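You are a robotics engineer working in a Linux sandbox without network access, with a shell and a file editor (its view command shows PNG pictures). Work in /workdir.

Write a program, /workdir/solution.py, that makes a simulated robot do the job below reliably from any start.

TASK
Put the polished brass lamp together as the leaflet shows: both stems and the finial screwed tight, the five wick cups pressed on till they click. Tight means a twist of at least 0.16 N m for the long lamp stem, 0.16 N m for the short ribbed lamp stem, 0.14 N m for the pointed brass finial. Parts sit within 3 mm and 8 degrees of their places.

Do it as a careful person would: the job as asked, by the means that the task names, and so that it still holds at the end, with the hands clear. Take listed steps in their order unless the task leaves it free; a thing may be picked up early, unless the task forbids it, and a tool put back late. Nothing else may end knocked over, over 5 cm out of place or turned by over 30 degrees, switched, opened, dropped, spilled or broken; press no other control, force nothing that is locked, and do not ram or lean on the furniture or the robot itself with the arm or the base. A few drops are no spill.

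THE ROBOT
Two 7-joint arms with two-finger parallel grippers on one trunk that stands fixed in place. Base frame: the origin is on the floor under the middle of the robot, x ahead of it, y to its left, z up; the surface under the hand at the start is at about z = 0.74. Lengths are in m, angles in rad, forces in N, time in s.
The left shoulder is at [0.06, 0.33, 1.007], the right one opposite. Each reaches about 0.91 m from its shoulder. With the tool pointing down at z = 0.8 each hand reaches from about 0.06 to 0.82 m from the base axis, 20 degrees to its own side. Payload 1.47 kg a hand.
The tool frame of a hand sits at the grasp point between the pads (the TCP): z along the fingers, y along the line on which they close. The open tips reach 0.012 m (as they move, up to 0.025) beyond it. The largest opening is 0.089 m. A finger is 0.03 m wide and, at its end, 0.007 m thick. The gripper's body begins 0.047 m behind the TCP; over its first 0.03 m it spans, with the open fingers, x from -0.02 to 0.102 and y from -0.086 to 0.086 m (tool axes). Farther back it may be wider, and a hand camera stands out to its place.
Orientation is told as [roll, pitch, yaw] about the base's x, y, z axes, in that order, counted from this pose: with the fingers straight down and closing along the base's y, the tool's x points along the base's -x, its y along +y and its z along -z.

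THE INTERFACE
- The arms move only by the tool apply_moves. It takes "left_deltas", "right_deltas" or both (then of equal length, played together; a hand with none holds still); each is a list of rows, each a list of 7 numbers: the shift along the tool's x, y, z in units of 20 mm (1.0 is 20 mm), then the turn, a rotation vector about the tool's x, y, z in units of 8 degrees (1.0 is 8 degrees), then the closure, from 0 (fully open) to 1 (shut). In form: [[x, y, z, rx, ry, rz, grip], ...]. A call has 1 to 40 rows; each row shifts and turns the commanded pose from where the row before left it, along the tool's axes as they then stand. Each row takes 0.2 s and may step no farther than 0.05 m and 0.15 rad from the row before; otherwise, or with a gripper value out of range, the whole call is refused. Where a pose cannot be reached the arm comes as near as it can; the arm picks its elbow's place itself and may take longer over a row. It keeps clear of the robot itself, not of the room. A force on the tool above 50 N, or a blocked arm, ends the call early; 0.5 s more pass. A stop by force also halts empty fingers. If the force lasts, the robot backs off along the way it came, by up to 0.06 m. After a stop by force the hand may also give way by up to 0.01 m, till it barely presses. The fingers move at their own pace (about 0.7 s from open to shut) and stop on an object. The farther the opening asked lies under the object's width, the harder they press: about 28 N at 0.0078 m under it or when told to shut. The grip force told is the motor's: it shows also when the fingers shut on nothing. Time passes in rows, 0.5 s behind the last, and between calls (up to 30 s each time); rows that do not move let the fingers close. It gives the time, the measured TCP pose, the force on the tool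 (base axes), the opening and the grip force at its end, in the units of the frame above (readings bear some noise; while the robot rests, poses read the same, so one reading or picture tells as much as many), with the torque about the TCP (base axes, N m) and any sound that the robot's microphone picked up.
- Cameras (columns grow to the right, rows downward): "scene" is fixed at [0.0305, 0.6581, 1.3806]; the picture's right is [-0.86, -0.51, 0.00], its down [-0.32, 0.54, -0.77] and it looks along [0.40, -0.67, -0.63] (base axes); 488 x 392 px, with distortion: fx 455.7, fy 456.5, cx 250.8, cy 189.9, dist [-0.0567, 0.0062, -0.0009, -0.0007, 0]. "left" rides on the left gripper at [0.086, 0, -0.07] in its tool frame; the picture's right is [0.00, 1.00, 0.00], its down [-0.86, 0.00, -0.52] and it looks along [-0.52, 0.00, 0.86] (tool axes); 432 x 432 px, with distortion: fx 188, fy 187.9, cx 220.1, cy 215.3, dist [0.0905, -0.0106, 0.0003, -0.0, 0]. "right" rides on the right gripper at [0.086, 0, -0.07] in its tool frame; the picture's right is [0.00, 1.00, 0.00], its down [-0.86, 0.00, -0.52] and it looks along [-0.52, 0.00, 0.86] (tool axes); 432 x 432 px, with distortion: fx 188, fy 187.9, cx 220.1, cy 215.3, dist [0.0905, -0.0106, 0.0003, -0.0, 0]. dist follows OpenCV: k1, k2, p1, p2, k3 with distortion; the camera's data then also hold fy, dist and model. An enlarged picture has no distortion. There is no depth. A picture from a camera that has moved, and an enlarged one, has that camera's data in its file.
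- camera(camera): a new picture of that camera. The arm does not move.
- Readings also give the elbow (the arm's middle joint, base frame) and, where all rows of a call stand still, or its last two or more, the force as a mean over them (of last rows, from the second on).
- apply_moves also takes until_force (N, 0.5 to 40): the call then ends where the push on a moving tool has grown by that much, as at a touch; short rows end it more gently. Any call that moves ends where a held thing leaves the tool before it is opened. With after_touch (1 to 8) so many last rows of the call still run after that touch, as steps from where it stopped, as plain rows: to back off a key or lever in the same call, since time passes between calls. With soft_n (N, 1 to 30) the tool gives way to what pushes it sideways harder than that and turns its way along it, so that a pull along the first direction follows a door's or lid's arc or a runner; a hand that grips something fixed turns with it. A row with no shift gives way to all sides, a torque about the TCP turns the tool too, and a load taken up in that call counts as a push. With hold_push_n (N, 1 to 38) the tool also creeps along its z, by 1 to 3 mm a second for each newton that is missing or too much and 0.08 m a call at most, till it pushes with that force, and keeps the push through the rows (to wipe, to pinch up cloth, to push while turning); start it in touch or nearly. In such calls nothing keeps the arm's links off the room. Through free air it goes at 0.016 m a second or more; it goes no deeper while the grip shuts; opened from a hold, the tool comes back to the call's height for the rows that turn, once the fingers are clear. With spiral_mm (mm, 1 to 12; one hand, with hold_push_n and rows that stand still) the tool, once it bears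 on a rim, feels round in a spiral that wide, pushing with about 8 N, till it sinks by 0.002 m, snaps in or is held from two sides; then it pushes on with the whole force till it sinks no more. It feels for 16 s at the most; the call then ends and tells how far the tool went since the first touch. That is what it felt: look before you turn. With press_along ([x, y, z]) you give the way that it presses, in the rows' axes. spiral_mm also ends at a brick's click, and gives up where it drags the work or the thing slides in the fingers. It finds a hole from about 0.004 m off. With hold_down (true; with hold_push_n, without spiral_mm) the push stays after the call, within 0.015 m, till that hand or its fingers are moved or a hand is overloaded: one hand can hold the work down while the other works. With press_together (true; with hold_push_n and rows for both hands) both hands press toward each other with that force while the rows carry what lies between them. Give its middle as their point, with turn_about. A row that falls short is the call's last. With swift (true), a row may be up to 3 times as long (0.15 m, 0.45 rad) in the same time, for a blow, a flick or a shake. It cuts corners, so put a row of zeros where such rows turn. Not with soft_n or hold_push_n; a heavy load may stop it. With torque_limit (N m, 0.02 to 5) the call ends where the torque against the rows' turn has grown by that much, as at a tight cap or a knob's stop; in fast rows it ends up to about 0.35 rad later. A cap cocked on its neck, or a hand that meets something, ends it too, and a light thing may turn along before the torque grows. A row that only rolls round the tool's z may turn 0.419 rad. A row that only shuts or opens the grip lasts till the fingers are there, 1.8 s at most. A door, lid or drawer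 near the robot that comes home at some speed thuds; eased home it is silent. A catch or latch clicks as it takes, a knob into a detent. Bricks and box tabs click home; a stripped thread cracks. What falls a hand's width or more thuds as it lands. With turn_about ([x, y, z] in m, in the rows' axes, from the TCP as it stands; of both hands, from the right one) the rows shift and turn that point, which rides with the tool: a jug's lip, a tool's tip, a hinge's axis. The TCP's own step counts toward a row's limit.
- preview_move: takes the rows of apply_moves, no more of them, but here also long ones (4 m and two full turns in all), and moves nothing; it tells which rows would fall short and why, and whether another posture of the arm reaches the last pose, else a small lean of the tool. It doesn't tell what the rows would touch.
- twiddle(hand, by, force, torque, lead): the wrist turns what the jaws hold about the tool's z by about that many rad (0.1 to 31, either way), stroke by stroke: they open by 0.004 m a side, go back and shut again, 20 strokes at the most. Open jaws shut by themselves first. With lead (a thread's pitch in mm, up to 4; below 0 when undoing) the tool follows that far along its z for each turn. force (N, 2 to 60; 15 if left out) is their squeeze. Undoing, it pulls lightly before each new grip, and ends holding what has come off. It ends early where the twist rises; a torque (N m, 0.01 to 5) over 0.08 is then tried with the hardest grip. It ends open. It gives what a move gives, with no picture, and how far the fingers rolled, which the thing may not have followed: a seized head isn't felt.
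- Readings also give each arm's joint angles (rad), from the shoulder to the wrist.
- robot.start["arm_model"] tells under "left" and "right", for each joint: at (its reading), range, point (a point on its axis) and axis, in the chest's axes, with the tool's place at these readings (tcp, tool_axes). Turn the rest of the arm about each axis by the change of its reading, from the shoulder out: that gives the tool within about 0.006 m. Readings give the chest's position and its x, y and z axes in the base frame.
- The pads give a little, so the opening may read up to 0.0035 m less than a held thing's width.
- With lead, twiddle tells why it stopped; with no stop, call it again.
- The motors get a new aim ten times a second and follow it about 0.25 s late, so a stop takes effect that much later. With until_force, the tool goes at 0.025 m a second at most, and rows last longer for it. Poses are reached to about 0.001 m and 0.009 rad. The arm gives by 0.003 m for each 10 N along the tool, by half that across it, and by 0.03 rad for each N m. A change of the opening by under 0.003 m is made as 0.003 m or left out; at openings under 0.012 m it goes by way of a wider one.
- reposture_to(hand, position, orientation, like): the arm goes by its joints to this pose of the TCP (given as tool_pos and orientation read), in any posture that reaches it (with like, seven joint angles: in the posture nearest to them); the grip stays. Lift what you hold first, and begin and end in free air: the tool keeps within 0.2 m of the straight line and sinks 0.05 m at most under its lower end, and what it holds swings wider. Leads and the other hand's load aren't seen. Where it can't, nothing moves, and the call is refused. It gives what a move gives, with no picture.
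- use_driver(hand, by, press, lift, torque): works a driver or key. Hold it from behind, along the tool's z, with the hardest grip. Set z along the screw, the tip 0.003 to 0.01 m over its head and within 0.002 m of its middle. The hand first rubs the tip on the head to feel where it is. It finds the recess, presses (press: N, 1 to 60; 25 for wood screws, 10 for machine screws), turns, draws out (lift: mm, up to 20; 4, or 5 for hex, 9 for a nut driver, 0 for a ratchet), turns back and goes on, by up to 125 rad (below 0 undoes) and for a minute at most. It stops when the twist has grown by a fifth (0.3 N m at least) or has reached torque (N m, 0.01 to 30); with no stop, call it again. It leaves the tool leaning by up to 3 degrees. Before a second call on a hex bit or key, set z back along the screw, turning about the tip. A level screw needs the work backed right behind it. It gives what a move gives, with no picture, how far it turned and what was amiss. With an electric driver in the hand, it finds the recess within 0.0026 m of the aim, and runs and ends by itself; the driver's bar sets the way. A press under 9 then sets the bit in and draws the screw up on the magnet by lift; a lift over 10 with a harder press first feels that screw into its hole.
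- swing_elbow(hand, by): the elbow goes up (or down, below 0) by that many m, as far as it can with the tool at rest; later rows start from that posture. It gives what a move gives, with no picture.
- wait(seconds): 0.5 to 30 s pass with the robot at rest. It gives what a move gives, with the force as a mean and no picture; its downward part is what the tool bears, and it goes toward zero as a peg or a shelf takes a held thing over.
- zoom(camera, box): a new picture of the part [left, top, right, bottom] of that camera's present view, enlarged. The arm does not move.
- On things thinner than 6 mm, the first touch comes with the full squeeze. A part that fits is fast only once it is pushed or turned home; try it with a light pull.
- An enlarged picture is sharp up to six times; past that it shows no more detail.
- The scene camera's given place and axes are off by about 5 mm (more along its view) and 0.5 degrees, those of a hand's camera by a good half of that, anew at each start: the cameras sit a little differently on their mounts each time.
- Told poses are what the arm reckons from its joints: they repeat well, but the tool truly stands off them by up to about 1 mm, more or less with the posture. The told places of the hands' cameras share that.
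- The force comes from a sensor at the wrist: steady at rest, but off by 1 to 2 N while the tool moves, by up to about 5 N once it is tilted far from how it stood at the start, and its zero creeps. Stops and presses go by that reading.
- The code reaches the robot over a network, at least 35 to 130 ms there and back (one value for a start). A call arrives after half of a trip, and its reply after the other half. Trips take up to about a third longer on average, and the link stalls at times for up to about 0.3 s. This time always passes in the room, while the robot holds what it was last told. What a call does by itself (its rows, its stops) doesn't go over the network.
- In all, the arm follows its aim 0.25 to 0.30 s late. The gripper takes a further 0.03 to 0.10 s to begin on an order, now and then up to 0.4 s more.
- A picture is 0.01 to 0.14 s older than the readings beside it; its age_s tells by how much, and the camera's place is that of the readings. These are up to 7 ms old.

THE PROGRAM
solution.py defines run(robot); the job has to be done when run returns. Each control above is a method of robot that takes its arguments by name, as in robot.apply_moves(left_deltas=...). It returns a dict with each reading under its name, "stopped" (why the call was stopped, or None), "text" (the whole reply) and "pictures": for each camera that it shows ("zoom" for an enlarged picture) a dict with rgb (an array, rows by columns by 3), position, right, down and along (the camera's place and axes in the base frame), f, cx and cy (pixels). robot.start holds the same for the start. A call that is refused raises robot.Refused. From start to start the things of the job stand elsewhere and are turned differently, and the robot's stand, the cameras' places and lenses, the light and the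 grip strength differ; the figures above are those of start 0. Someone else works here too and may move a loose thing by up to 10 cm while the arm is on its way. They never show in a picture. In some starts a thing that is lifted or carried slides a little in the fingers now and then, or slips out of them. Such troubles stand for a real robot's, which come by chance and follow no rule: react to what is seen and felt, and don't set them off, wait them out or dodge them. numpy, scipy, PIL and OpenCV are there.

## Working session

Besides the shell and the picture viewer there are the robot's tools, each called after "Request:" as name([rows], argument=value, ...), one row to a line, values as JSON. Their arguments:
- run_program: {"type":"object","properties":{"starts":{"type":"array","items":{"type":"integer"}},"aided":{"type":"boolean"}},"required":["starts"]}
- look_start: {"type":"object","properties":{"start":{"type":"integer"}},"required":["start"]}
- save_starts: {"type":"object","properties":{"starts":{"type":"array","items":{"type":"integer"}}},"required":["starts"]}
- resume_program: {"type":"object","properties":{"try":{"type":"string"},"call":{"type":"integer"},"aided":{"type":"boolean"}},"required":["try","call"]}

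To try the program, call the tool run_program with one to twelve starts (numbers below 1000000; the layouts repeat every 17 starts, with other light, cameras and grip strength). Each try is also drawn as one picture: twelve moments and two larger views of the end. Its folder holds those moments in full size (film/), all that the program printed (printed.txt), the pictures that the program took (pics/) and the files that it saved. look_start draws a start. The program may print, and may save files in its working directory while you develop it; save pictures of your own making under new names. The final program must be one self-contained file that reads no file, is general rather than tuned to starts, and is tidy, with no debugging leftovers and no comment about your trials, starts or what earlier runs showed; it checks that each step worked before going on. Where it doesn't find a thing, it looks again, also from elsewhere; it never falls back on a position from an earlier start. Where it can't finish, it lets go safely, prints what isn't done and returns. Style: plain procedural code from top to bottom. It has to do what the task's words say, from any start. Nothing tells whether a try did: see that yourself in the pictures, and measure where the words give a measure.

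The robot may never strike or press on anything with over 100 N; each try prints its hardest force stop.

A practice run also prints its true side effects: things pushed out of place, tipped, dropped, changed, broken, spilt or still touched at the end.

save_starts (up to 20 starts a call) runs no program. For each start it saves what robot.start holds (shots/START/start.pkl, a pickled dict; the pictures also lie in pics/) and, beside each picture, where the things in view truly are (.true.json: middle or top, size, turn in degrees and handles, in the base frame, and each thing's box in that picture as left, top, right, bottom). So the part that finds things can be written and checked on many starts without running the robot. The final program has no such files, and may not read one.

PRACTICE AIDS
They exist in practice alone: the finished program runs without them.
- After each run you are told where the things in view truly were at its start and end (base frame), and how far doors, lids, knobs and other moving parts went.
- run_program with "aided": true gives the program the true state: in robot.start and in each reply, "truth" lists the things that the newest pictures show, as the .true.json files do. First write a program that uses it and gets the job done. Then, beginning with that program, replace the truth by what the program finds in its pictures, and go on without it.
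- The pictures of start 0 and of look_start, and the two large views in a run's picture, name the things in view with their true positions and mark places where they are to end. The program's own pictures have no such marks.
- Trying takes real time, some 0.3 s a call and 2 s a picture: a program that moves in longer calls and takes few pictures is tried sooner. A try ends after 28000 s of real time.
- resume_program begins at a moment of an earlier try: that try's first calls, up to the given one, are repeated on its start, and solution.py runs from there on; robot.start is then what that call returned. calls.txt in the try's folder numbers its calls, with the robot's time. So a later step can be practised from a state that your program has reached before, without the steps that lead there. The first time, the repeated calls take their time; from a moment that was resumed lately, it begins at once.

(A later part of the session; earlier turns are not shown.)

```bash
        views = views_around(hand, place, 0.24, 2)
        if views:
            take_stock(views)
    for hand in sorted(HANDS, key=lambda hand: state.parked[hand]):
        if missing():
            views = list(survey_views(hand))
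            if views:
                take_stock(views)


E
cat > s6_work.py <<'E'
# ---------------------------------------------------------------- picking and setting down

# For a grip from above: the height of the finger tips over the part's base, and its width there.
TOP_GRIP = {"dish": (0.006, 0.024), "bead": (0.003, 0.0315), "long": (0.062, 0.028), "ring": (0.012, 0.025),
            "short": (0.017, 0.028), "cup": (0.012, 0.035), "bowl": (0.009, 0.024), "finial": (0.014, 0.027)}
WAIST_WIDTH = {"long": 0.0295, "short": 0.028, "finial": 0.027, "cup": 0.035, "bead": 0.0315}
BACK_OFF = 0.09
LAMP_ZONE = 0.165


def is_upright(thing):
    return tilt_of(thing) < (0.45 if thing.kind in ("dish", "bowl", "ring") else 0.3)


def grasp_pose(thing, grasp):
    """The tool pose of a grasp: slanted from the part's axis towards a side, with the camera towards its top."""
    axis = thing.R[:, 2]
    side = grasp.side - (grasp.side @ axis) * axis
    side /= norm(side)
    z = -axis * np.cos(grasp.slant) - side * np.sin(grasp.slant)
    x = (axis * np.sin(grasp.slant) - side * np.cos(grasp.slant)) * grasp.flip
    contact = thing.p + grasp.height * axis
    return contact - grasp.aside * x - (tip_reach(grasp.width) - grasp.depth) * z, np.column_stack([x, np.cross(z, x), z])


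def top_grasps(thing):
    height, width = TOP_GRIP[thing.kind]
    return [Record(side=heading(yaw), slant=0.0, flip=1, height=height, depth=0.0, aside=0.0, width=width, cost=0.0)
            for yaw in np.arange(24) * np.pi / 12]


def side_grasps(thing):
    """Grasps of a part's waist that are slanted from its axis. Deep grips cost the least."""
    kind, tilt = thing.kind, tilt_of(thing)
    if kind not in WAIST:
        return []
    if is_upright(thing):
        ways_in = [(heading(yaw), slant, 1) for yaw in np.arange(12) * np.pi / 6 for slant in (0.4, 0.8)]
    else:
        side = UP if tilt < 2.9 else heading(0)
        ways_in = [(side, tilt - lean, 1) for lean in (0.6, 0.52, 0.44, 0.35, 0.26, 0.13, 0.0, -0.3, -0.6)]
        ways_in += [(side, tilt - lean, -1) for lean in (0.0, -0.3, 0.3, 0.6)]
    return [Record(side=side, slant=slant, flip=flip, height=WAIST[kind], depth=depth, aside=aside,
                   width=WAIST_WIDTH[kind], cost=(0.012 - depth) * 250 + abs(aside) * 60)
            for side, slant, flip in ways_in for depth in (0.012, 0.01, 0.0085, 0.007)
            for aside in (0.0, 0.003, 0.006, -0.004)]


def clear_grasps(thing, grasps):
    """Those grasps for which there is room, each with its pose and opening, the best first."""
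    tree, skins, clear, taken = obstacles(thing), {}, [], {}
    for grasp in sorted(grasps, key=lambda grasp: grasp.cost):
        way = (*grasp.side, grasp.slant, grasp.flip)
        if taken.get(way, 0) >= 3:
            continue
        grasp.pose = grasp_pose(thing, grasp)
        for spare, fine in ((0.014, 0.0), (0.008, 1.0)):
            grasp.opening = grasp.width + spare
            for width in (grasp.opening, grasp.width):
                if width not in skins:
                    skins[width] = gripper_skin(width)
            room = room_at(grasp.pose, skins[grasp.width], tree)
            for back in (0.0, 0.012, 0.025, 0.045, 0.07):
                if room > 0.0025:
                    room = min(room, room_at(backed_off(grasp.pose, back), skins[grasp.opening], tree))
            if room > 0.0025:
                grasp.cost += fine + 300 * max(0.012 - room, 0)
                clear.append(grasp)
                taken[way] = taken.get(way, 0) + 1
                break
    return sorted(clear, key=lambda grasp: grasp.cost)


def plan_pick(hand, thing, grasp, tree):
    """The joint angles after the part is lifted, or None if the hand can't get there."""
    above = backed_off(grasp.pose, BACK_OFF)
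    if not within_reach(hand, grasp.pose):
        return None
    found = route(hand, reading(hand, "joint angles"), pose_of(hand), above, gripper_skin(grasp.opening), tree)
    if found and follows(hand, found[1], line(above, grasp.pose)[1:], tree) is not None:
        return found[1]
    return None


def look_closely(hand, thing):
    """Refits a part from close by, and makes sure that nothing has been put beside it."""
    view = close_up(hand, thing, 0.045)
    spread = [0.008, 0.008, 0.0007, 0.1, 0.1, 0.2]
    again = fit(thing, [view], LEVEL if thing.level else spread, 0.0002)
    again = fit(again, [view], LEVEL if thing.level else spread, 0.0002, 0.002)
    note('close', thing.kind, (middle_of(again) - middle_of(thing)) * 1e3, 'axis', again.R[:, 2] - thing.R[:, 2], 'match', again.match, again.seen, 'abs', absence(again, [view]))
    others = [other for other in state.loose if other is not thing]
    if again.match < 0.6 or again.seen < 0.025 or absence(again, [view]) > 0.12:
        state.loose = others
        raise Retry(f"the {thing.kind} is not where it was", thing.p)
    state.loose = others + [again]
    strange = (view.label == BRASS) & ~cover(view, state.loose + [state.lamp], 0.005)
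    strange = overhead(view, strange, state.table_height + 0.02) & state.table
    if cv2.distanceTransform(strange, cv2.DIST_L2, 5).max() * MAP_CELL > 0.008 and not state.warned:
        state.warned = True
        raise Retry(f"something new lies beside the {thing.kind}", thing.p)
    state.warned = False
    return again


def pick(hand, thing, grasp):
    note('PICK', hand, thing.kind, middle_of(thing), 'tilt', tilt_of(thing), {k: v for k, v in vars(grasp).items() if k != 'pose'})
    set_opening(hand, grasp.opening)
    if travel(hand, [backed_off(grasp.pose, BACK_OFF)]) is None:
        state.refused.append(grasp.pose)
        raise Retry(f"the {thing.kind} can't be reached that way")
    pause(hand, 1)
    thing = look_closely(hand, thing)
    pose = grasp_pose(thing, grasp)
    if room_at(pose, gripper_skin(grasp.opening), obstacles(thing), -0.001) < 0.001:
        raise Retry(f"there is no room for that grip on the {thing.kind}")
    if not previewed(hand, preview_poses(hand, [], [pose])):
        state.refused.append(grasp.pose)
        raise Retry(f"the {thing.kind} can't be reached that way")
    clear = max((corners_of(thing) - pose[0]) @ -pose[1][:, 2]) + 0.03
    near = backed_off(pose, min(clear, 0.045))
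    glide(hand, near)
    settle(hand, near, 0.0007)
    touched = glide(hand, pose, until_force=6)
    short_by = (pose[0] - pose_of(hand)[0]) @ pose[1][:, 2]
    if touched and short_by > 0.003:
        glide(hand, backed_off(pose, BACK_OFF))
        raise Retry(f"the fingers met something above the {thing.kind}", thing.p)
    if not touched:
        settle(hand, pose)
    set_opening(hand, 0)
    pause(hand, 1)
    state.loose = [other for other in state.loose if other is not thing]
    note('gripped', opening_of(hand), 'touched', touched, (pose_of(hand)[0] - pose[0]) @ pose[1] * 1e3, reading(hand, 'wrist_force'))
    if abs(opening_of(hand) + 0.001 - grasp.width) > 0.004:
        set_opening(hand, grasp.opening)
        glide(hand, backed_off(pose, BACK_OFF))
        raise Retry(f"the fingers missed the {thing.kind}", thing.p)
    held = in_tool(pose_of(hand), thing)
    held.p[1] -= (held.p + grasp.height * held.R[:, 2])[1]
    held.width, held.grasp = opening_of(hand), grasp
    state.held[hand] = held
    glide(hand, backed_off(pose, 0.02), step=0.007)
    glide(hand, backed_off(pose, BACK_OFF), step=0.02)


def look_at_load(hand):
    """Measures how the part now sits between the fingers."""
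    held, pose = state.held[hand], pose_of(hand)
    view = close_up(hand, in_world(hand, held), 0.012)
    if state.lamp:
        view.label[cover(view, [state.lamp], 0.003) & (view.label == BACKGROUND)] = UNKNOWN
    best = None
    for slid, spread in ((0.0, [0.002, 0.0005, 0.001, 0.01, 0.03, 0.1]), (0.004, [0.004, 0.0005, 0.004, 0.02, 0.2, 0.2])):
        guess = in_world(hand, held)
        guess.p = guess.p - slid * UP
        again = fit(fit(guess, [view], spread, 0.0002, 0.005, pose[1]), [view], spread, 0.0002, 0.002, pose[1])
        note('load', held.kind, (in_tool(pose, again).p - held.p) * 1e3, 'axis', in_tool(pose, again).R[:, 2] - held.R[:, 2], 'match', again.match, again.seen, again.sightings[0].growth * 1e3)
        if best is None or again.seen > 1.15 * best.seen:
            best = again
    if best.match > 0.5 and best.seen > 0.02:
        state.held[hand] = in_tool(pose, copy_of(best, sightings=[]))
    return state.held[hand]


def pose_for(held, p, R):
    """The tool pose that brings a held part to this pose."""
    frame = R @ held.R.T
    return p - frame @ held.p, frame


def standing_frame(held, yaw):
    """The part's frame when it stands upright and the tool is turned to this yaw."""
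    axis = held.R[:, 2] * [1, 0, 1]
    frame = tool_frame(yaw, np.arctan2(axis[0], -axis[2]))
    normal = np.cross(frame @ held.R[:, 2], UP)
    return rot(normal) @ frame @ held.R


def resting_frames(held, upright, was):
    """Frames in which a held part can be set down: upright, or else as it rested before."""
    if upright:
        return [standing_frame(held, yaw) for yaw in np.arange(16) * np.pi / 8]
    if tilt_of(was) > 2.4:
        was = copy_of(was, R=rot(np.cross(was.R[:, 2], UP) / max(np.sin(tilt_of(was)), 0.01) * 0.0) @ was.R)
    return [rot(UP * yaw) @ was.R for yaw in np.arange(16) * np.pi / 8]


def reaches_lamp(hand, kind):
    top = state.lamp.p + UP * (SEATS[kind] + TOP_GRIP[kind][0] + 0.05)
    return within_reach(hand, (top, FINGERS_DOWN))


def free_spots(thing, upright):
    """Flat places clear of the lamp, the edges and other parts, from which the thing can be taken to the lamp."""
    radius = np.hypot(*thing.shape.points[:, :2].T).max() if upright else thing.shape.middle[2]
    size = int(2 * (radius + 0.01) / MAP_CELL)
    flat = ndimage.maximum_filter(state.floor, size) == ndimage.minimum_filter(state.floor, size)
    inside = ndimage.distance_transform_edt(np.pad(state.table, 1))[1:-1, 1:-1] * MAP_CELL
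    spots = cell_points(0.0)
    spots[..., 2] = state.floor
    chosen = (flat & (inside > radius + 0.045) & (ndimage.maximum_filter(state.bank, 90) == 0))[::12, ::12]
    spots = spots[::12, ::12][chosen]
    gap = obstacles(thing).query(spots + 0.012 * UP)[0] - radius
    hands = [hand for hand in HANDS if reaches_lamp(hand, thing.kind)] or HANDS
    costs = []
    for spot, room in zip(spots, gap):
        far = norm((spot - state.lamp.p)[:2])
        easy = any(SIDE[hand] * spot[1] > -0.08 and within_reach(hand, (spot + 0.24 * UP, FINGERS_DOWN)) for hand in hands)
        if room > 0.035 and far > LAMP_ZONE + 0.015 + max(radius - 0.02, 0) and spot[0] > 0.24 and easy:
            costs.append((norm(spot - thing.p) + 0.7 * far + 3 * max(0.06 - room, 0), tuple(spot)))
    return [np.array(spot) for _, spot in sorted(costs)]


def resting_pose(held, spot, R):
    corners = held.shape.points @ R.T
    middle = R @ held.shape.middle
    return pose_for(held, spot - middle * [1, 1, 0] - corners[:, 2].min() * UP, R)


def plan_set_down(hand, joints, start, held, frames, spots, tree):
    """A spot and a frame in which the hand can set the part down and draw back, or None."""
    loaded, opened, tries = gripper_skin(held.width, held), gripper_skin(held.width + 0.012), 0
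    shoulder = state.arms[hand].points[0]
    for spot in spots[:70]:
        poses = [(resting_pose(held, spot, R), R) for R in frames]
        outward = (spot - shoulder) / norm(spot - shoulder)
        poses.sort(key=lambda pair: norm(rotvec(pair[0][1].T @ start[1])) * 0.1 + abs(pair[0][1][:, 2] @ outward - 0.6))
        for pose, R in poses:
            if not within_reach(hand, pose) or SIDE[hand] * spot[1] < -0.2:
                continue
            rise = 0.03 if held.kind in WAIST else 0.04
            if any(room_at(at, opened, tree, 0.0005, 0.01) < 0.01 for at in (pose, backed_off(pose, 0.035), backed_off(pose, 0.07))):
                continue
            tries += 1
            if tries > 25:
                return None
            found = route(hand, joints, start, raised(pose, rise), loaded, tree, low=True)
            then = line(raised(pose, rise), pose)[1:] + line(pose, backed_off(pose, 0.07))[1:]
            if found and follows(hand, found[1], then, tree) is not None:
                yield Record(spot=spot, R=R, legs=found[0], pose=pose)


def set_down(hand, upright, was, spots):
    held = look_at_load(hand)
    plans = plan_set_down(hand, reading(hand, "joint angles"), pose_of(hand), held, resting_frames(held, upright, was),
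                          spots, obstacles())
    plan = next((plan for plan in plans
                 if previewed(hand, preview_poses(hand, plan.legs, [plan.pose, backed_off(plan.pose, 0.07)]))), None)
    if plan is None:
        return False
    note('SET DOWN', plan.spot, split_frame(plan.pose[1]))
    go(hand, plan.legs)
    pause(hand, 1)
    held = look_at_load(hand)
    R = standing_frame(held, split_frame(plan.pose[1])[0]) if upright else plan.R
    pose = resting_pose(held, plan.spot, R)
    settle(hand, raised(pose, 0.012), 0.002)
    touched = glide(hand, raised(pose, -0.008), until_force=3)
    note('down', touched, (pose_of(hand)[0] - pose[0]) * 1e3, reading(hand, 'wrist_force'), reading(hand, 'joint angles'))
    thing = in_world(hand, held)
    if upright:
        thing = copy_of(new_thing(held.kind, np.append(thing.p[:2], plan.spot[2]), rot(UP * yaw_of(thing))), level=True)
    state.loose.append(thing)
    let_go(hand, 0.07)
    return True


def let_go(hand, back):
    width, state.held[hand] = opening_of(hand), None
    set_opening(hand, width + 0.013)
    pose = pose_of(hand)
    glide(hand, backed_off(pose, 0.02), step=0.01)
    glide(hand, backed_off(pose, back))


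def hands_for(thing):
    return sorted(HANDS, key=lambda hand: -SIDE[hand] * thing.p[1] + 0.08 * state.parked[hand])


def not_refused(grasps):
    return [grasp for grasp in grasps if not any(
        norm(grasp.pose[0] - p) < 0.01 and norm(rotvec(grasp.pose[1].T @ R)) < 0.3 for p, R in state.refused)]


def shift(thing):
    """Moves a part to a free spot and stands it up there, or, failing that, lays it down there as it lay."""
    tree, others = obstacles(), obstacles(thing)
    grasps = not_refused(clear_grasps(thing, side_grasps(thing) + (top_grasps(thing) if is_upright(thing) else [])))
    for upright in (True, False):
        spots = free_spots(thing, upright)
        suited = [grasp for grasp in grasps if not upright or (grasp.flip > 0 and grasp.slant < 1.35)]
        suited.sort(key=lambda grasp: grasp.cost + (2 * grasp.slant if upright else abs(grasp.slant - tilt_of(thing))))
        for grasp in suited[:24]:
            held = copy_of(in_tool(grasp.pose, thing), width=grasp.width)
            frames = resting_frames(held, upright, thing)
            if not spots or room_at(resting_pose(held, spots[0], frames[0]), gripper_skin(held.width), cKDTree([UP])) < 0 \
                    and upright and lowest_point(held, frames[0]) < 0.0005:
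                continue
            for hand in hands_for(thing):
                joints = plan_pick(hand, thing, grasp, tree)
                start = backed_off(grasp.pose, BACK_OFF)
                if joints is not None and next(plan_set_down(hand, joints, start, held, frames, spots, others), None):
                    take_turn(hand)
                    pick(hand, thing, grasp)
                    if not set_down(hand, upright, thing, spots):
                        raise Retry(f"no place was found for the {thing.kind}")
                    return True
    return False


def lowest_point(held, R):
    """How far the gripper stays above the surface on which the held part stands in this frame."""
    p, frame = resting_pose(held, np.zeros(3), R)
    skin = gripper_skin(held.width)
    return (skin.points @ frame[2] - skin.padding).min() + p[2]


E
cat > s7_lamp.py <<'E'
# ---------------------------------------------------------------- putting parts on the lamp

STEPS = ["dish", "bead", "long", "ring", "bead", "short", "cup", "cup", "cup", "cup", "cup", "bowl", "finial"]
# The height of the highest seat of each kind above the base of the foot.
SEATS = {"dish": 0.046, "bead": 0.18, "long": 0.086, "ring": 0.156, "short": 0.2, "cup": 0.172, "bowl": 0.244,
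         "finial": 0.266}
SCREWED = ("long", "short", "finial")
PITCH = 0.0015
TWIST = 0.24


def open_seats(kind):
    """Where a part of this kind goes next, in the lamp's axes, and how far the stud or peg stands above that."""
    if kind == "cup":
        pegs = [PEG_RADIUS * heading(k * FIFTH) + SEATS["cup"] * UP for k in range(5)]
        return [peg for peg in pegs if all(norm(peg - part.p) > 0.01 for part in state.mounted)], 0.008
    seat = SEATS[kind] if kind != "bead" or any(part.kind == "ring" for part in state.mounted) else 0.066
    return [seat * UP], max(corners_of(part)[:, 2].max() for part in state.mounted) - seat


def mounting_poses(held, near_yaw):
    """Pairs of a seat and the tool pose that holds the part just above its stud or peg, the handiest first."""
    seats, stud = open_seats(held.kind)
    frames = [standing_frame(held, yaw) for yaw in near_yaw + np.arange(24) * np.pi / 12]
    if held.kind == "bowl":
        frames = [state.lamp.R @ rot(UP * (k + 0.5) * FIFTH) for k in range(5)]
    options = []
    for seat in seats:
        for R in frames:
            pose = pose_for(held, state.lamp.p + state.lamp.R @ seat + stud * UP, R)
            cost = 0.2 * abs(wrap(split_frame(pose[1])[0] - near_yaw))
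            if held.kind == "cup":
                cost += 3 * (1 - pose[1][:, 0] @ state.lamp.R @ seat / PEG_RADIUS)
            if held.kind == "ring":
                cost += 2 * abs(wrap(np.arctan2(R[1, 0], R[0, 0]) - np.pi, FIFTH))
            options.append((cost, seat, pose))
    return [option[1:] for option in sorted(options, key=lambda option: option[0])]


def plan_mount(hand, joints, start, held, tree):
    """Ways to carry the part to a seat on the lamp."""
    loaded, opened = gripper_skin(held.width, held), gripper_skin(held.width + 0.012)
    stud, tries = open_seats(held.kind)[1], 0
    for seat, pose in mounting_poses(held, split_frame(start[1])[0]):
        seated = raised(pose, -stud)
        if held.kind == "cup" and min(room_at(at, opened, tree) for at in (seated, raised(pose, 0.02))) < 0.008:
            continue
        for hover in (0.04, 0.015):
            if not within_reach(hand, raised(pose, hover)):
                continue
            tries += 1
            if tries > 30:
                return
            found = route(hand, joints, start, raised(pose, hover), loaded, tree, low=True)
            if found and follows(hand, found[1], line(raised(pose, hover), seated)[1:], tree) is not None:
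                yield Record(seat=seat, legs=found[0], seated=seated)
                break


def fetch(kind):
    """Takes a part of this kind from above with a hand that can bring it to the lamp; tells which hand."""
    for _ in range(4):
        things = [thing for thing in state.loose if thing.kind == kind]
        if not things:
            raise Retry(f"the {kind} is missing")
        things.sort(key=lambda thing: norm(thing.p - state.lamp.p))
        tree = obstacles()
        for thing in [thing for thing in things if is_upright(thing)]:
            grasps, others = not_refused(clear_grasps(thing, top_grasps(thing))), obstacles(thing)
            for hand in hands_for(thing):
                yaw = split_frame(pose_of(hand)[1])[0]
                grasps.sort(key=lambda grasp: grasp.cost + 0.2 * abs(wrap(split_frame(grasp.pose[1])[0] - yaw)))
                failures = 0
                for grasp in grasps:
                    joints = plan_pick(hand, thing, grasp, tree)
                    if joints is None or abs(joints[6]) > TURNING_LIMIT:
                        continue
                    held = copy_of(in_tool(grasp.pose, thing), width=grasp.width)
                    if next(plan_mount(hand, joints, backed_off(grasp.pose, BACK_OFF), held, others), None):
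                        take_turn(hand)
                        pick(hand, thing, grasp)
                        return hand
                    failures += 1
                    if failures > 2:
                        break
        if not any(shift(thing) for thing in things):
            raise Retry(f"no grip on the {kind} was found", things[0].p)
    raise Retry(f"the {kind} could not be brought within reach")


def roll(hand, angle, step, lead=0.0, **options):
    """Turns the tool about its own z, following a thread of this lead."""
    count = int(abs(angle) / step) + 1
    row = [0, 0, lead * angle / (2 * np.pi) / count / 0.02, 0, 0, angle / count / np.radians(8), state.closure[hand]]
    before = reading(hand, "joint angles")[6]
    stopped = drive(hand, [[float(value) for value in row]] * count, **options)
    return stopped, before - reading(hand, "joint angles")[6]


def wind_back(hand):
    roll(hand, reading(hand, "joint angles")[6] - TURNING_LIMIT, 0.41)


def aim_at_seat(hand, seat):
    """Looks at the part and the lamp; tells the tool pose in which the part sits on the seat."""
    pause(hand, 1)
    held = look_at_load(hand)
    if not locate_lamp([close_up(hand, state.lamp, 0.012)]):
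        view = panorama(hand)
        view.hidden |= cover(view, [in_world(hand, held)], 0.008)
        view.label[view.hidden] = UNKNOWN
        if not locate_lamp([view], 0.13):
            raise Retry("the lamp is not where it was", state.lamp.p)
        return None
    R = standing_frame(held, split_frame(pose_of(hand)[1])[0])
    if held.kind == "bowl":
        R = rot(UP * wrap(yaw_of(state.lamp) + FIFTH / 2 - np.arctan2(R[1, 0], R[0, 0]), FIFTH)) @ R
    if norm(held.R[:, 2] + UP) < 0.025:
        R = tool_frame(split_frame(R @ held.R.T)[0]) @ held.R
    return pose_for(held, state.lamp.p + state.lamp.R @ seat, R)


def height_over(hand, seated):
    return pose_of(hand)[0][2] - seated[0][2]


def lower_onto(hand, seated, stud, enough):
    """Lowers the part over the stud until it touches down; feels for the hole if it lands on the stud's end."""
    above = raised(seated, stud + 0.004)
    glide(hand, above, step=0.015)
    settle(hand, above)
    glide(hand, raised(seated, -0.006), until_force=5)
    note('lowered', height_over(hand, seated) * 1e3, 'of', stud * 1e3, (pose_of(hand)[0] - seated[0])[:2] * 1e3, reading(hand, 'wrist_force'))
    if height_over(hand, seated) > enough:
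        pause(hand, 2, hold_push_n=9, spiral_mm=5)
        note('spiral', height_over(hand, seated) * 1e3, (pose_of(hand)[0] - seated[0])[:2] * 1e3, state.reading['text'][-300:])
        glide(hand, (np.append(pose_of(hand)[0][:2], seated[0][2] - 0.006), seated[1]), until_force=5)
        note('lowered again', height_over(hand, seated) * 1e3)
    return height_over(hand, seated) <= enough


def twist_on(hand):
    pause(hand, 3)
    return float(reading(hand, "ft_torque")[2])


def screw_in(hand, seated):
    """Turns a part that sits in the start of its thread until it is tight. Tells whether the thread caught."""
    held, centre = state.held[hand], state.lamp.p
    p, R = pose_of(hand)
    angle = reading(hand, "joint angles")[6] + TURNING_LIMIT - 0.1
    pivot = in_world(hand, held).p * [1, 1, 0]
    poses = [(pivot + rot(-UP * a) @ (p - pivot) - UP * (PITCH * a / (2 * np.pi) + min(a, 0.5) * 0.002), rot(-UP * a) @ R)
             for a in np.linspace(0, angle, int(angle / 0.145) + 2)]
    stopped = drive(hand, rows_along(hand, poses), torque_limit=0.12)
    pause(hand, 2)
    before, start = reading(hand, "wrist_force")[2], pose_of(hand)
    note('first stroke', angle, stopped, height_over(hand, seated) * 1e3, reading(hand, 'wrist_force'), reading(hand, 'ft_torque'))
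    weight = state.free_force
    glide(hand, raised(start, 0.006), until_force=max(before - weight, 0) + 4)
    pause(hand, 2)
    note('pull', height_over(hand, seated) * 1e3, reading(hand, 'wrist_force'), 'free', weight)
    if stopped or pose_of(hand)[0][2] - start[0][2] > 0.0045:
        return False
    glide(hand, start)
    turned, seat_found = angle, False
    for stroke in range(8):
        state.held[hand] = None
        set_opening(hand, held.width + 0.009)
        upright = tool_frame(split_frame(pose_of(hand)[1])[0])
        left = max(0.006 - PITCH * turned / (2 * np.pi), 0)
        grip = np.append(centre[:2], seated[0][2] + held.p[2] * 0 + left)
        grip[2] = state.lamp.p[2] + SEATS[held.kind] + TOP_GRIP[held.kind][0] + tip_reach(held.width) + left
        glide(hand, (grip, upright))
        wind_back(hand)
        settle(hand, (grip, tool_frame(split_frame(pose_of(hand)[1])[0])))
        zero = twist_on(hand)
        set_opening(hand, 0)
        state.held[hand] = held
        if not seat_found:
            angle = reading(hand, "joint angles")[6] + TURNING_LIMIT
            seat_found, made = roll(hand, angle, 0.41 if turned < 4.2 * np.pi else 0.2, PITCH, torque_limit=0.07)
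            turned += made
            note('stroke', stroke, seat_found, turned / 2 / np.pi, reading(hand, 'wrist_force'), reading(hand, 'ft_torque'), 'zero', zero, opening_of(hand))
        while seat_found and reading(hand, "joint angles")[6] > 0.1 - TURNING_LIMIT:
            twist = twist_on(hand) - zero
            note('twist', twist, turned / 2 / np.pi, reading(hand, 'wrist_force'))
            if twist > TWIST:
                return turned > 5 * np.pi
            turned += roll(hand, np.clip((TWIST + 0.02 - twist) / 0.7, 0.05, 0.2), 0.06)[1]
            if turned > 11 * np.pi:
                raise Stuck(f"the {held.kind} does not get tight")
    raise Stuck(f"the {held.kind} does not get tight")


def heard_click():
    return "click" in state.reading["text"].lower()


def press_on(hand, seated):
    """Presses a cup down on its peg. Tells whether it clicked."""
    here = pose_of(hand)
    glide(hand, raised(here, -0.022), until_force=36)
    note('press', height_over(hand, seated) * 1e3, reading(hand, 'wrist_force'), {k: v for k, v in state.reading.items() if 'sound' in k or 'hear' in k}, state.reading['text'][:400] if heard_click() else '')
    return heard_click()


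def put_on(hand):
    """Carries the part in the hand to its seat and fixes it there."""
    kind = state.held[hand].kind
    stud = open_seats(kind)[1]
    for _ in range(5):
        plans = plan_mount(hand, reading(hand, "joint angles"), pose_of(hand), state.held[hand], obstacles())
        plan = next((plan for plan in plans if previewed(hand, preview_poses(hand, plan.legs, [plan.seated]))), None)
        if plan is None:
            raise Retry(f"no way to the lamp was found for the {kind}")
        go(hand, plan.legs)
        if kind in SCREWED:
            wind_back(hand)
        hover = pose_of(hand)
        seated = aim_at_seat(hand, plan.seat)
        if seated is None or norm((seated[0] - hover[0])[:2]) > 0.012:
            continue
        state.free_force = reading(hand, "wrist_force")[2]
        if kind in SCREWED:
            done = lower_onto(hand, seated, stud, stud + 0.0005) and screw_in(hand, seated)
        elif kind == "cup":
            done = lower_onto(hand, seated, stud, stud - 0.001) and press_on(hand, seated)
        else:
            done = lower_onto(hand, seated, stud, stud - 0.005) and height_over(hand, seated) < 0.003
        note('PUT', kind, done)
        if done:
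            part = in_tool((state.lamp.p, state.lamp.R), in_world(hand, state.held[hand]))
            add_to_lamp(kind, plan.seat, yaw_of(part))
            top = corners_of(state.lamp)[:, 2].max() if kind != "cup" else corners_of(part)[:, 2].max() + state.lamp.p[2]
            let_go(hand, top + 0.042 - pose_of(hand)[0][2])
            return
        glide(hand, raised(seated, stud + 0.012), step=0.01)
    raise Retry(f"the {kind} did not go on")


def add_to_lamp(kind, seat, yaw):
    if kind == "ring":
        state.lamp.R = rot(UP * yaw) @ state.lamp.R
    state.mounted.append(new_thing(kind, seat, rot(UP * yaw * (kind == "bowl"))))
    shape = make_shape([piece @ part.R.T + part.p for part in state.mounted for piece in part.shape.pieces],
                       np.vstack([part.shape.skin @ part.R.T + part.p for part in state.mounted]))
    state.lamp = copy_of(state.lamp, shape=shape)


# ---------------------------------------------------------------- the job

def persist(action, attempts=8):
    """Carries out an action; after a mishap, frees the hands, looks again and tries anew."""
    trouble = None
    for _ in range(attempts):
        try:
            if trouble:
                free_hands()
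                search(trouble.place)
            return action()
        except Retry as error:
            print("Trying again:", error)
            note('RETRY', str(error))
            trouble = error
    raise Stuck(str(trouble))


def free_hands():
    for hand in HANDS:
        held = state.held[hand]
        if held:
            thing = in_world(hand, held)
            upright = norm(held.R[:, 2] + UP) < 1.25
            if not set_down(hand, upright, thing, free_spots(thing, upright)):
                raise Stuck(f"no place was found to set the {held.kind} down")


def needs_shifting(thing):
    in_the_way = norm((middle_of(thing) - state.lamp.p)[:2]) < LAMP_ZONE and thing.kind in ("cup", "bowl", "finial", "short")
    return not is_upright(thing) or in_the_way


def lay_out():
    """Stands up what lies, and clears the space round the lamp while it is still low."""
    for _ in range(16):
        things = sorted(filter(needs_shifting, state.loose), key=lambda thing: -thing.shape.middle[2] * 0 + norm(middle_of(thing) - state.lamp.p))
        if not any(shift(thing) for thing in things):
            return


def find_all():
    if missing():
        raise Retry("not all parts were found: " + ", ".join(missing()))


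def mount(kind):
    hand = fetch(kind)
    put_on(hand)
    raise_elbow(hand)


def set_up(robot):
    state.robot, state.reading = robot, dict(robot.start)
    state.arms = {hand: read_arm(hand) for hand in HANDS}
    state.mount, state.cast = {hand: np.zeros(6) for hand in HANDS}, {}
    state.closure, state.held = {hand: 0.0 for hand in HANDS}, {hand: None for hand in HANDS}
    state.parked = {hand: False for hand in HANDS}
    state.shapes, state.loose, state.mounted, state.lamp = SHAPES, [], [], None
    state.refused, state.warned, state.table_height = [], False, TABLE_HEIGHT
    set_ground(np.full(MAP_SIZE, TABLE_HEIGHT), np.zeros(MAP_SIZE))


def run(robot):
    set_up(robot)
    try:
        for hand in HANDS:
            p, R = pose_of(hand)
            glide(hand, (np.append(p[:2], max(p[2], 1.06)), R))
        persist(first_survey)
        persist(find_all, 3)
        persist(lay_out)
        for kind in STEPS:
            persist(lambda: mount(kind))
        print("The lamp is put together.")
    except Stuck as error:
        print("Not finished:", error)
    for hand in HANDS:
        park(hand)
E
cat > dev_tail.py <<'E'


# ---- development shim
import pickle as _pk, time as _time, traceback as _tb
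np.set_printoptions(precision=3, suppress=True, linewidth=250)
_LOG = open('dev.txt', 'w')
def _fmt(a):
    if isinstance(a, (float, np.floating)): return '%.4g' % a
    if isinstance(a, np.ndarray): return '[' + ' '.join('%.4g' % round(x, 4) for x in a.ravel()) + ']'
    if isinstance(a, (list, tuple)): return '(' + ', '.join(map(_fmt, a)) + ')'
    if isinstance(a, dict): return '{' + ', '.join('%s:%s' % (k, _fmt(v)) for k, v in a.items()) + '}'
    return str(a)
def note(*a):
    print('%d/%d' % (getattr(state, 'reading', {}).get('clock', 0), _N[0]), *map(_fmt, a), file=_LOG, flush=True)
_N = [0]
class _Spy:
    def __init__(s, robot): s._r = robot; s.start = robot.start; s.Refused = robot.Refused; s._f = open('calls.pkl', 'wb'); _pk.dump(('start', {}, dict(robot.start)), s._f)
    def __getattr__(s, name):
        def f(**kw):
            _N[0] += 1
            r = getattr(s._r, name)(**kw)
            q = dict(r)
            if q.get('pictures'): q['pictures'] = {k: {**p, 'rgb': cv2.imencode('.png', p['rgb'])[1]} for k, p in q['pictures'].items()}
            _pk.dump((name, kw, q), s._f); s._f.flush()
            snd = [v for k, v in r.items() if 'sound' in k or 'microphone' in k]
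            if snd and snd[0]: note('SOUND', snd)
            return r
        return f
_run = run
def run(robot):
    t0 = _time.time()
    try: _run(_Spy(robot))
    except Exception: note(_tb.format_exc()); raise
    finally: note('END real %.0f s cpu %.0f s' % (_time.time() - t0, _time.process_time()))
E
cat > build.sh <<'E'
#!/bin/bash
cd /workdir/dev; cat s1_base.py s2_see.py s3_find.py s4_move.py s5_look.py s6_work.py s7_lamp.py dev_tail.py > ../solution.py; python3 -m py_compile ../solution.py && wc -l ../solution.py
E
chmod +x build.sh; ./build.sh; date
```

```text
1742 ../solution.py
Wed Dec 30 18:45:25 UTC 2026
```

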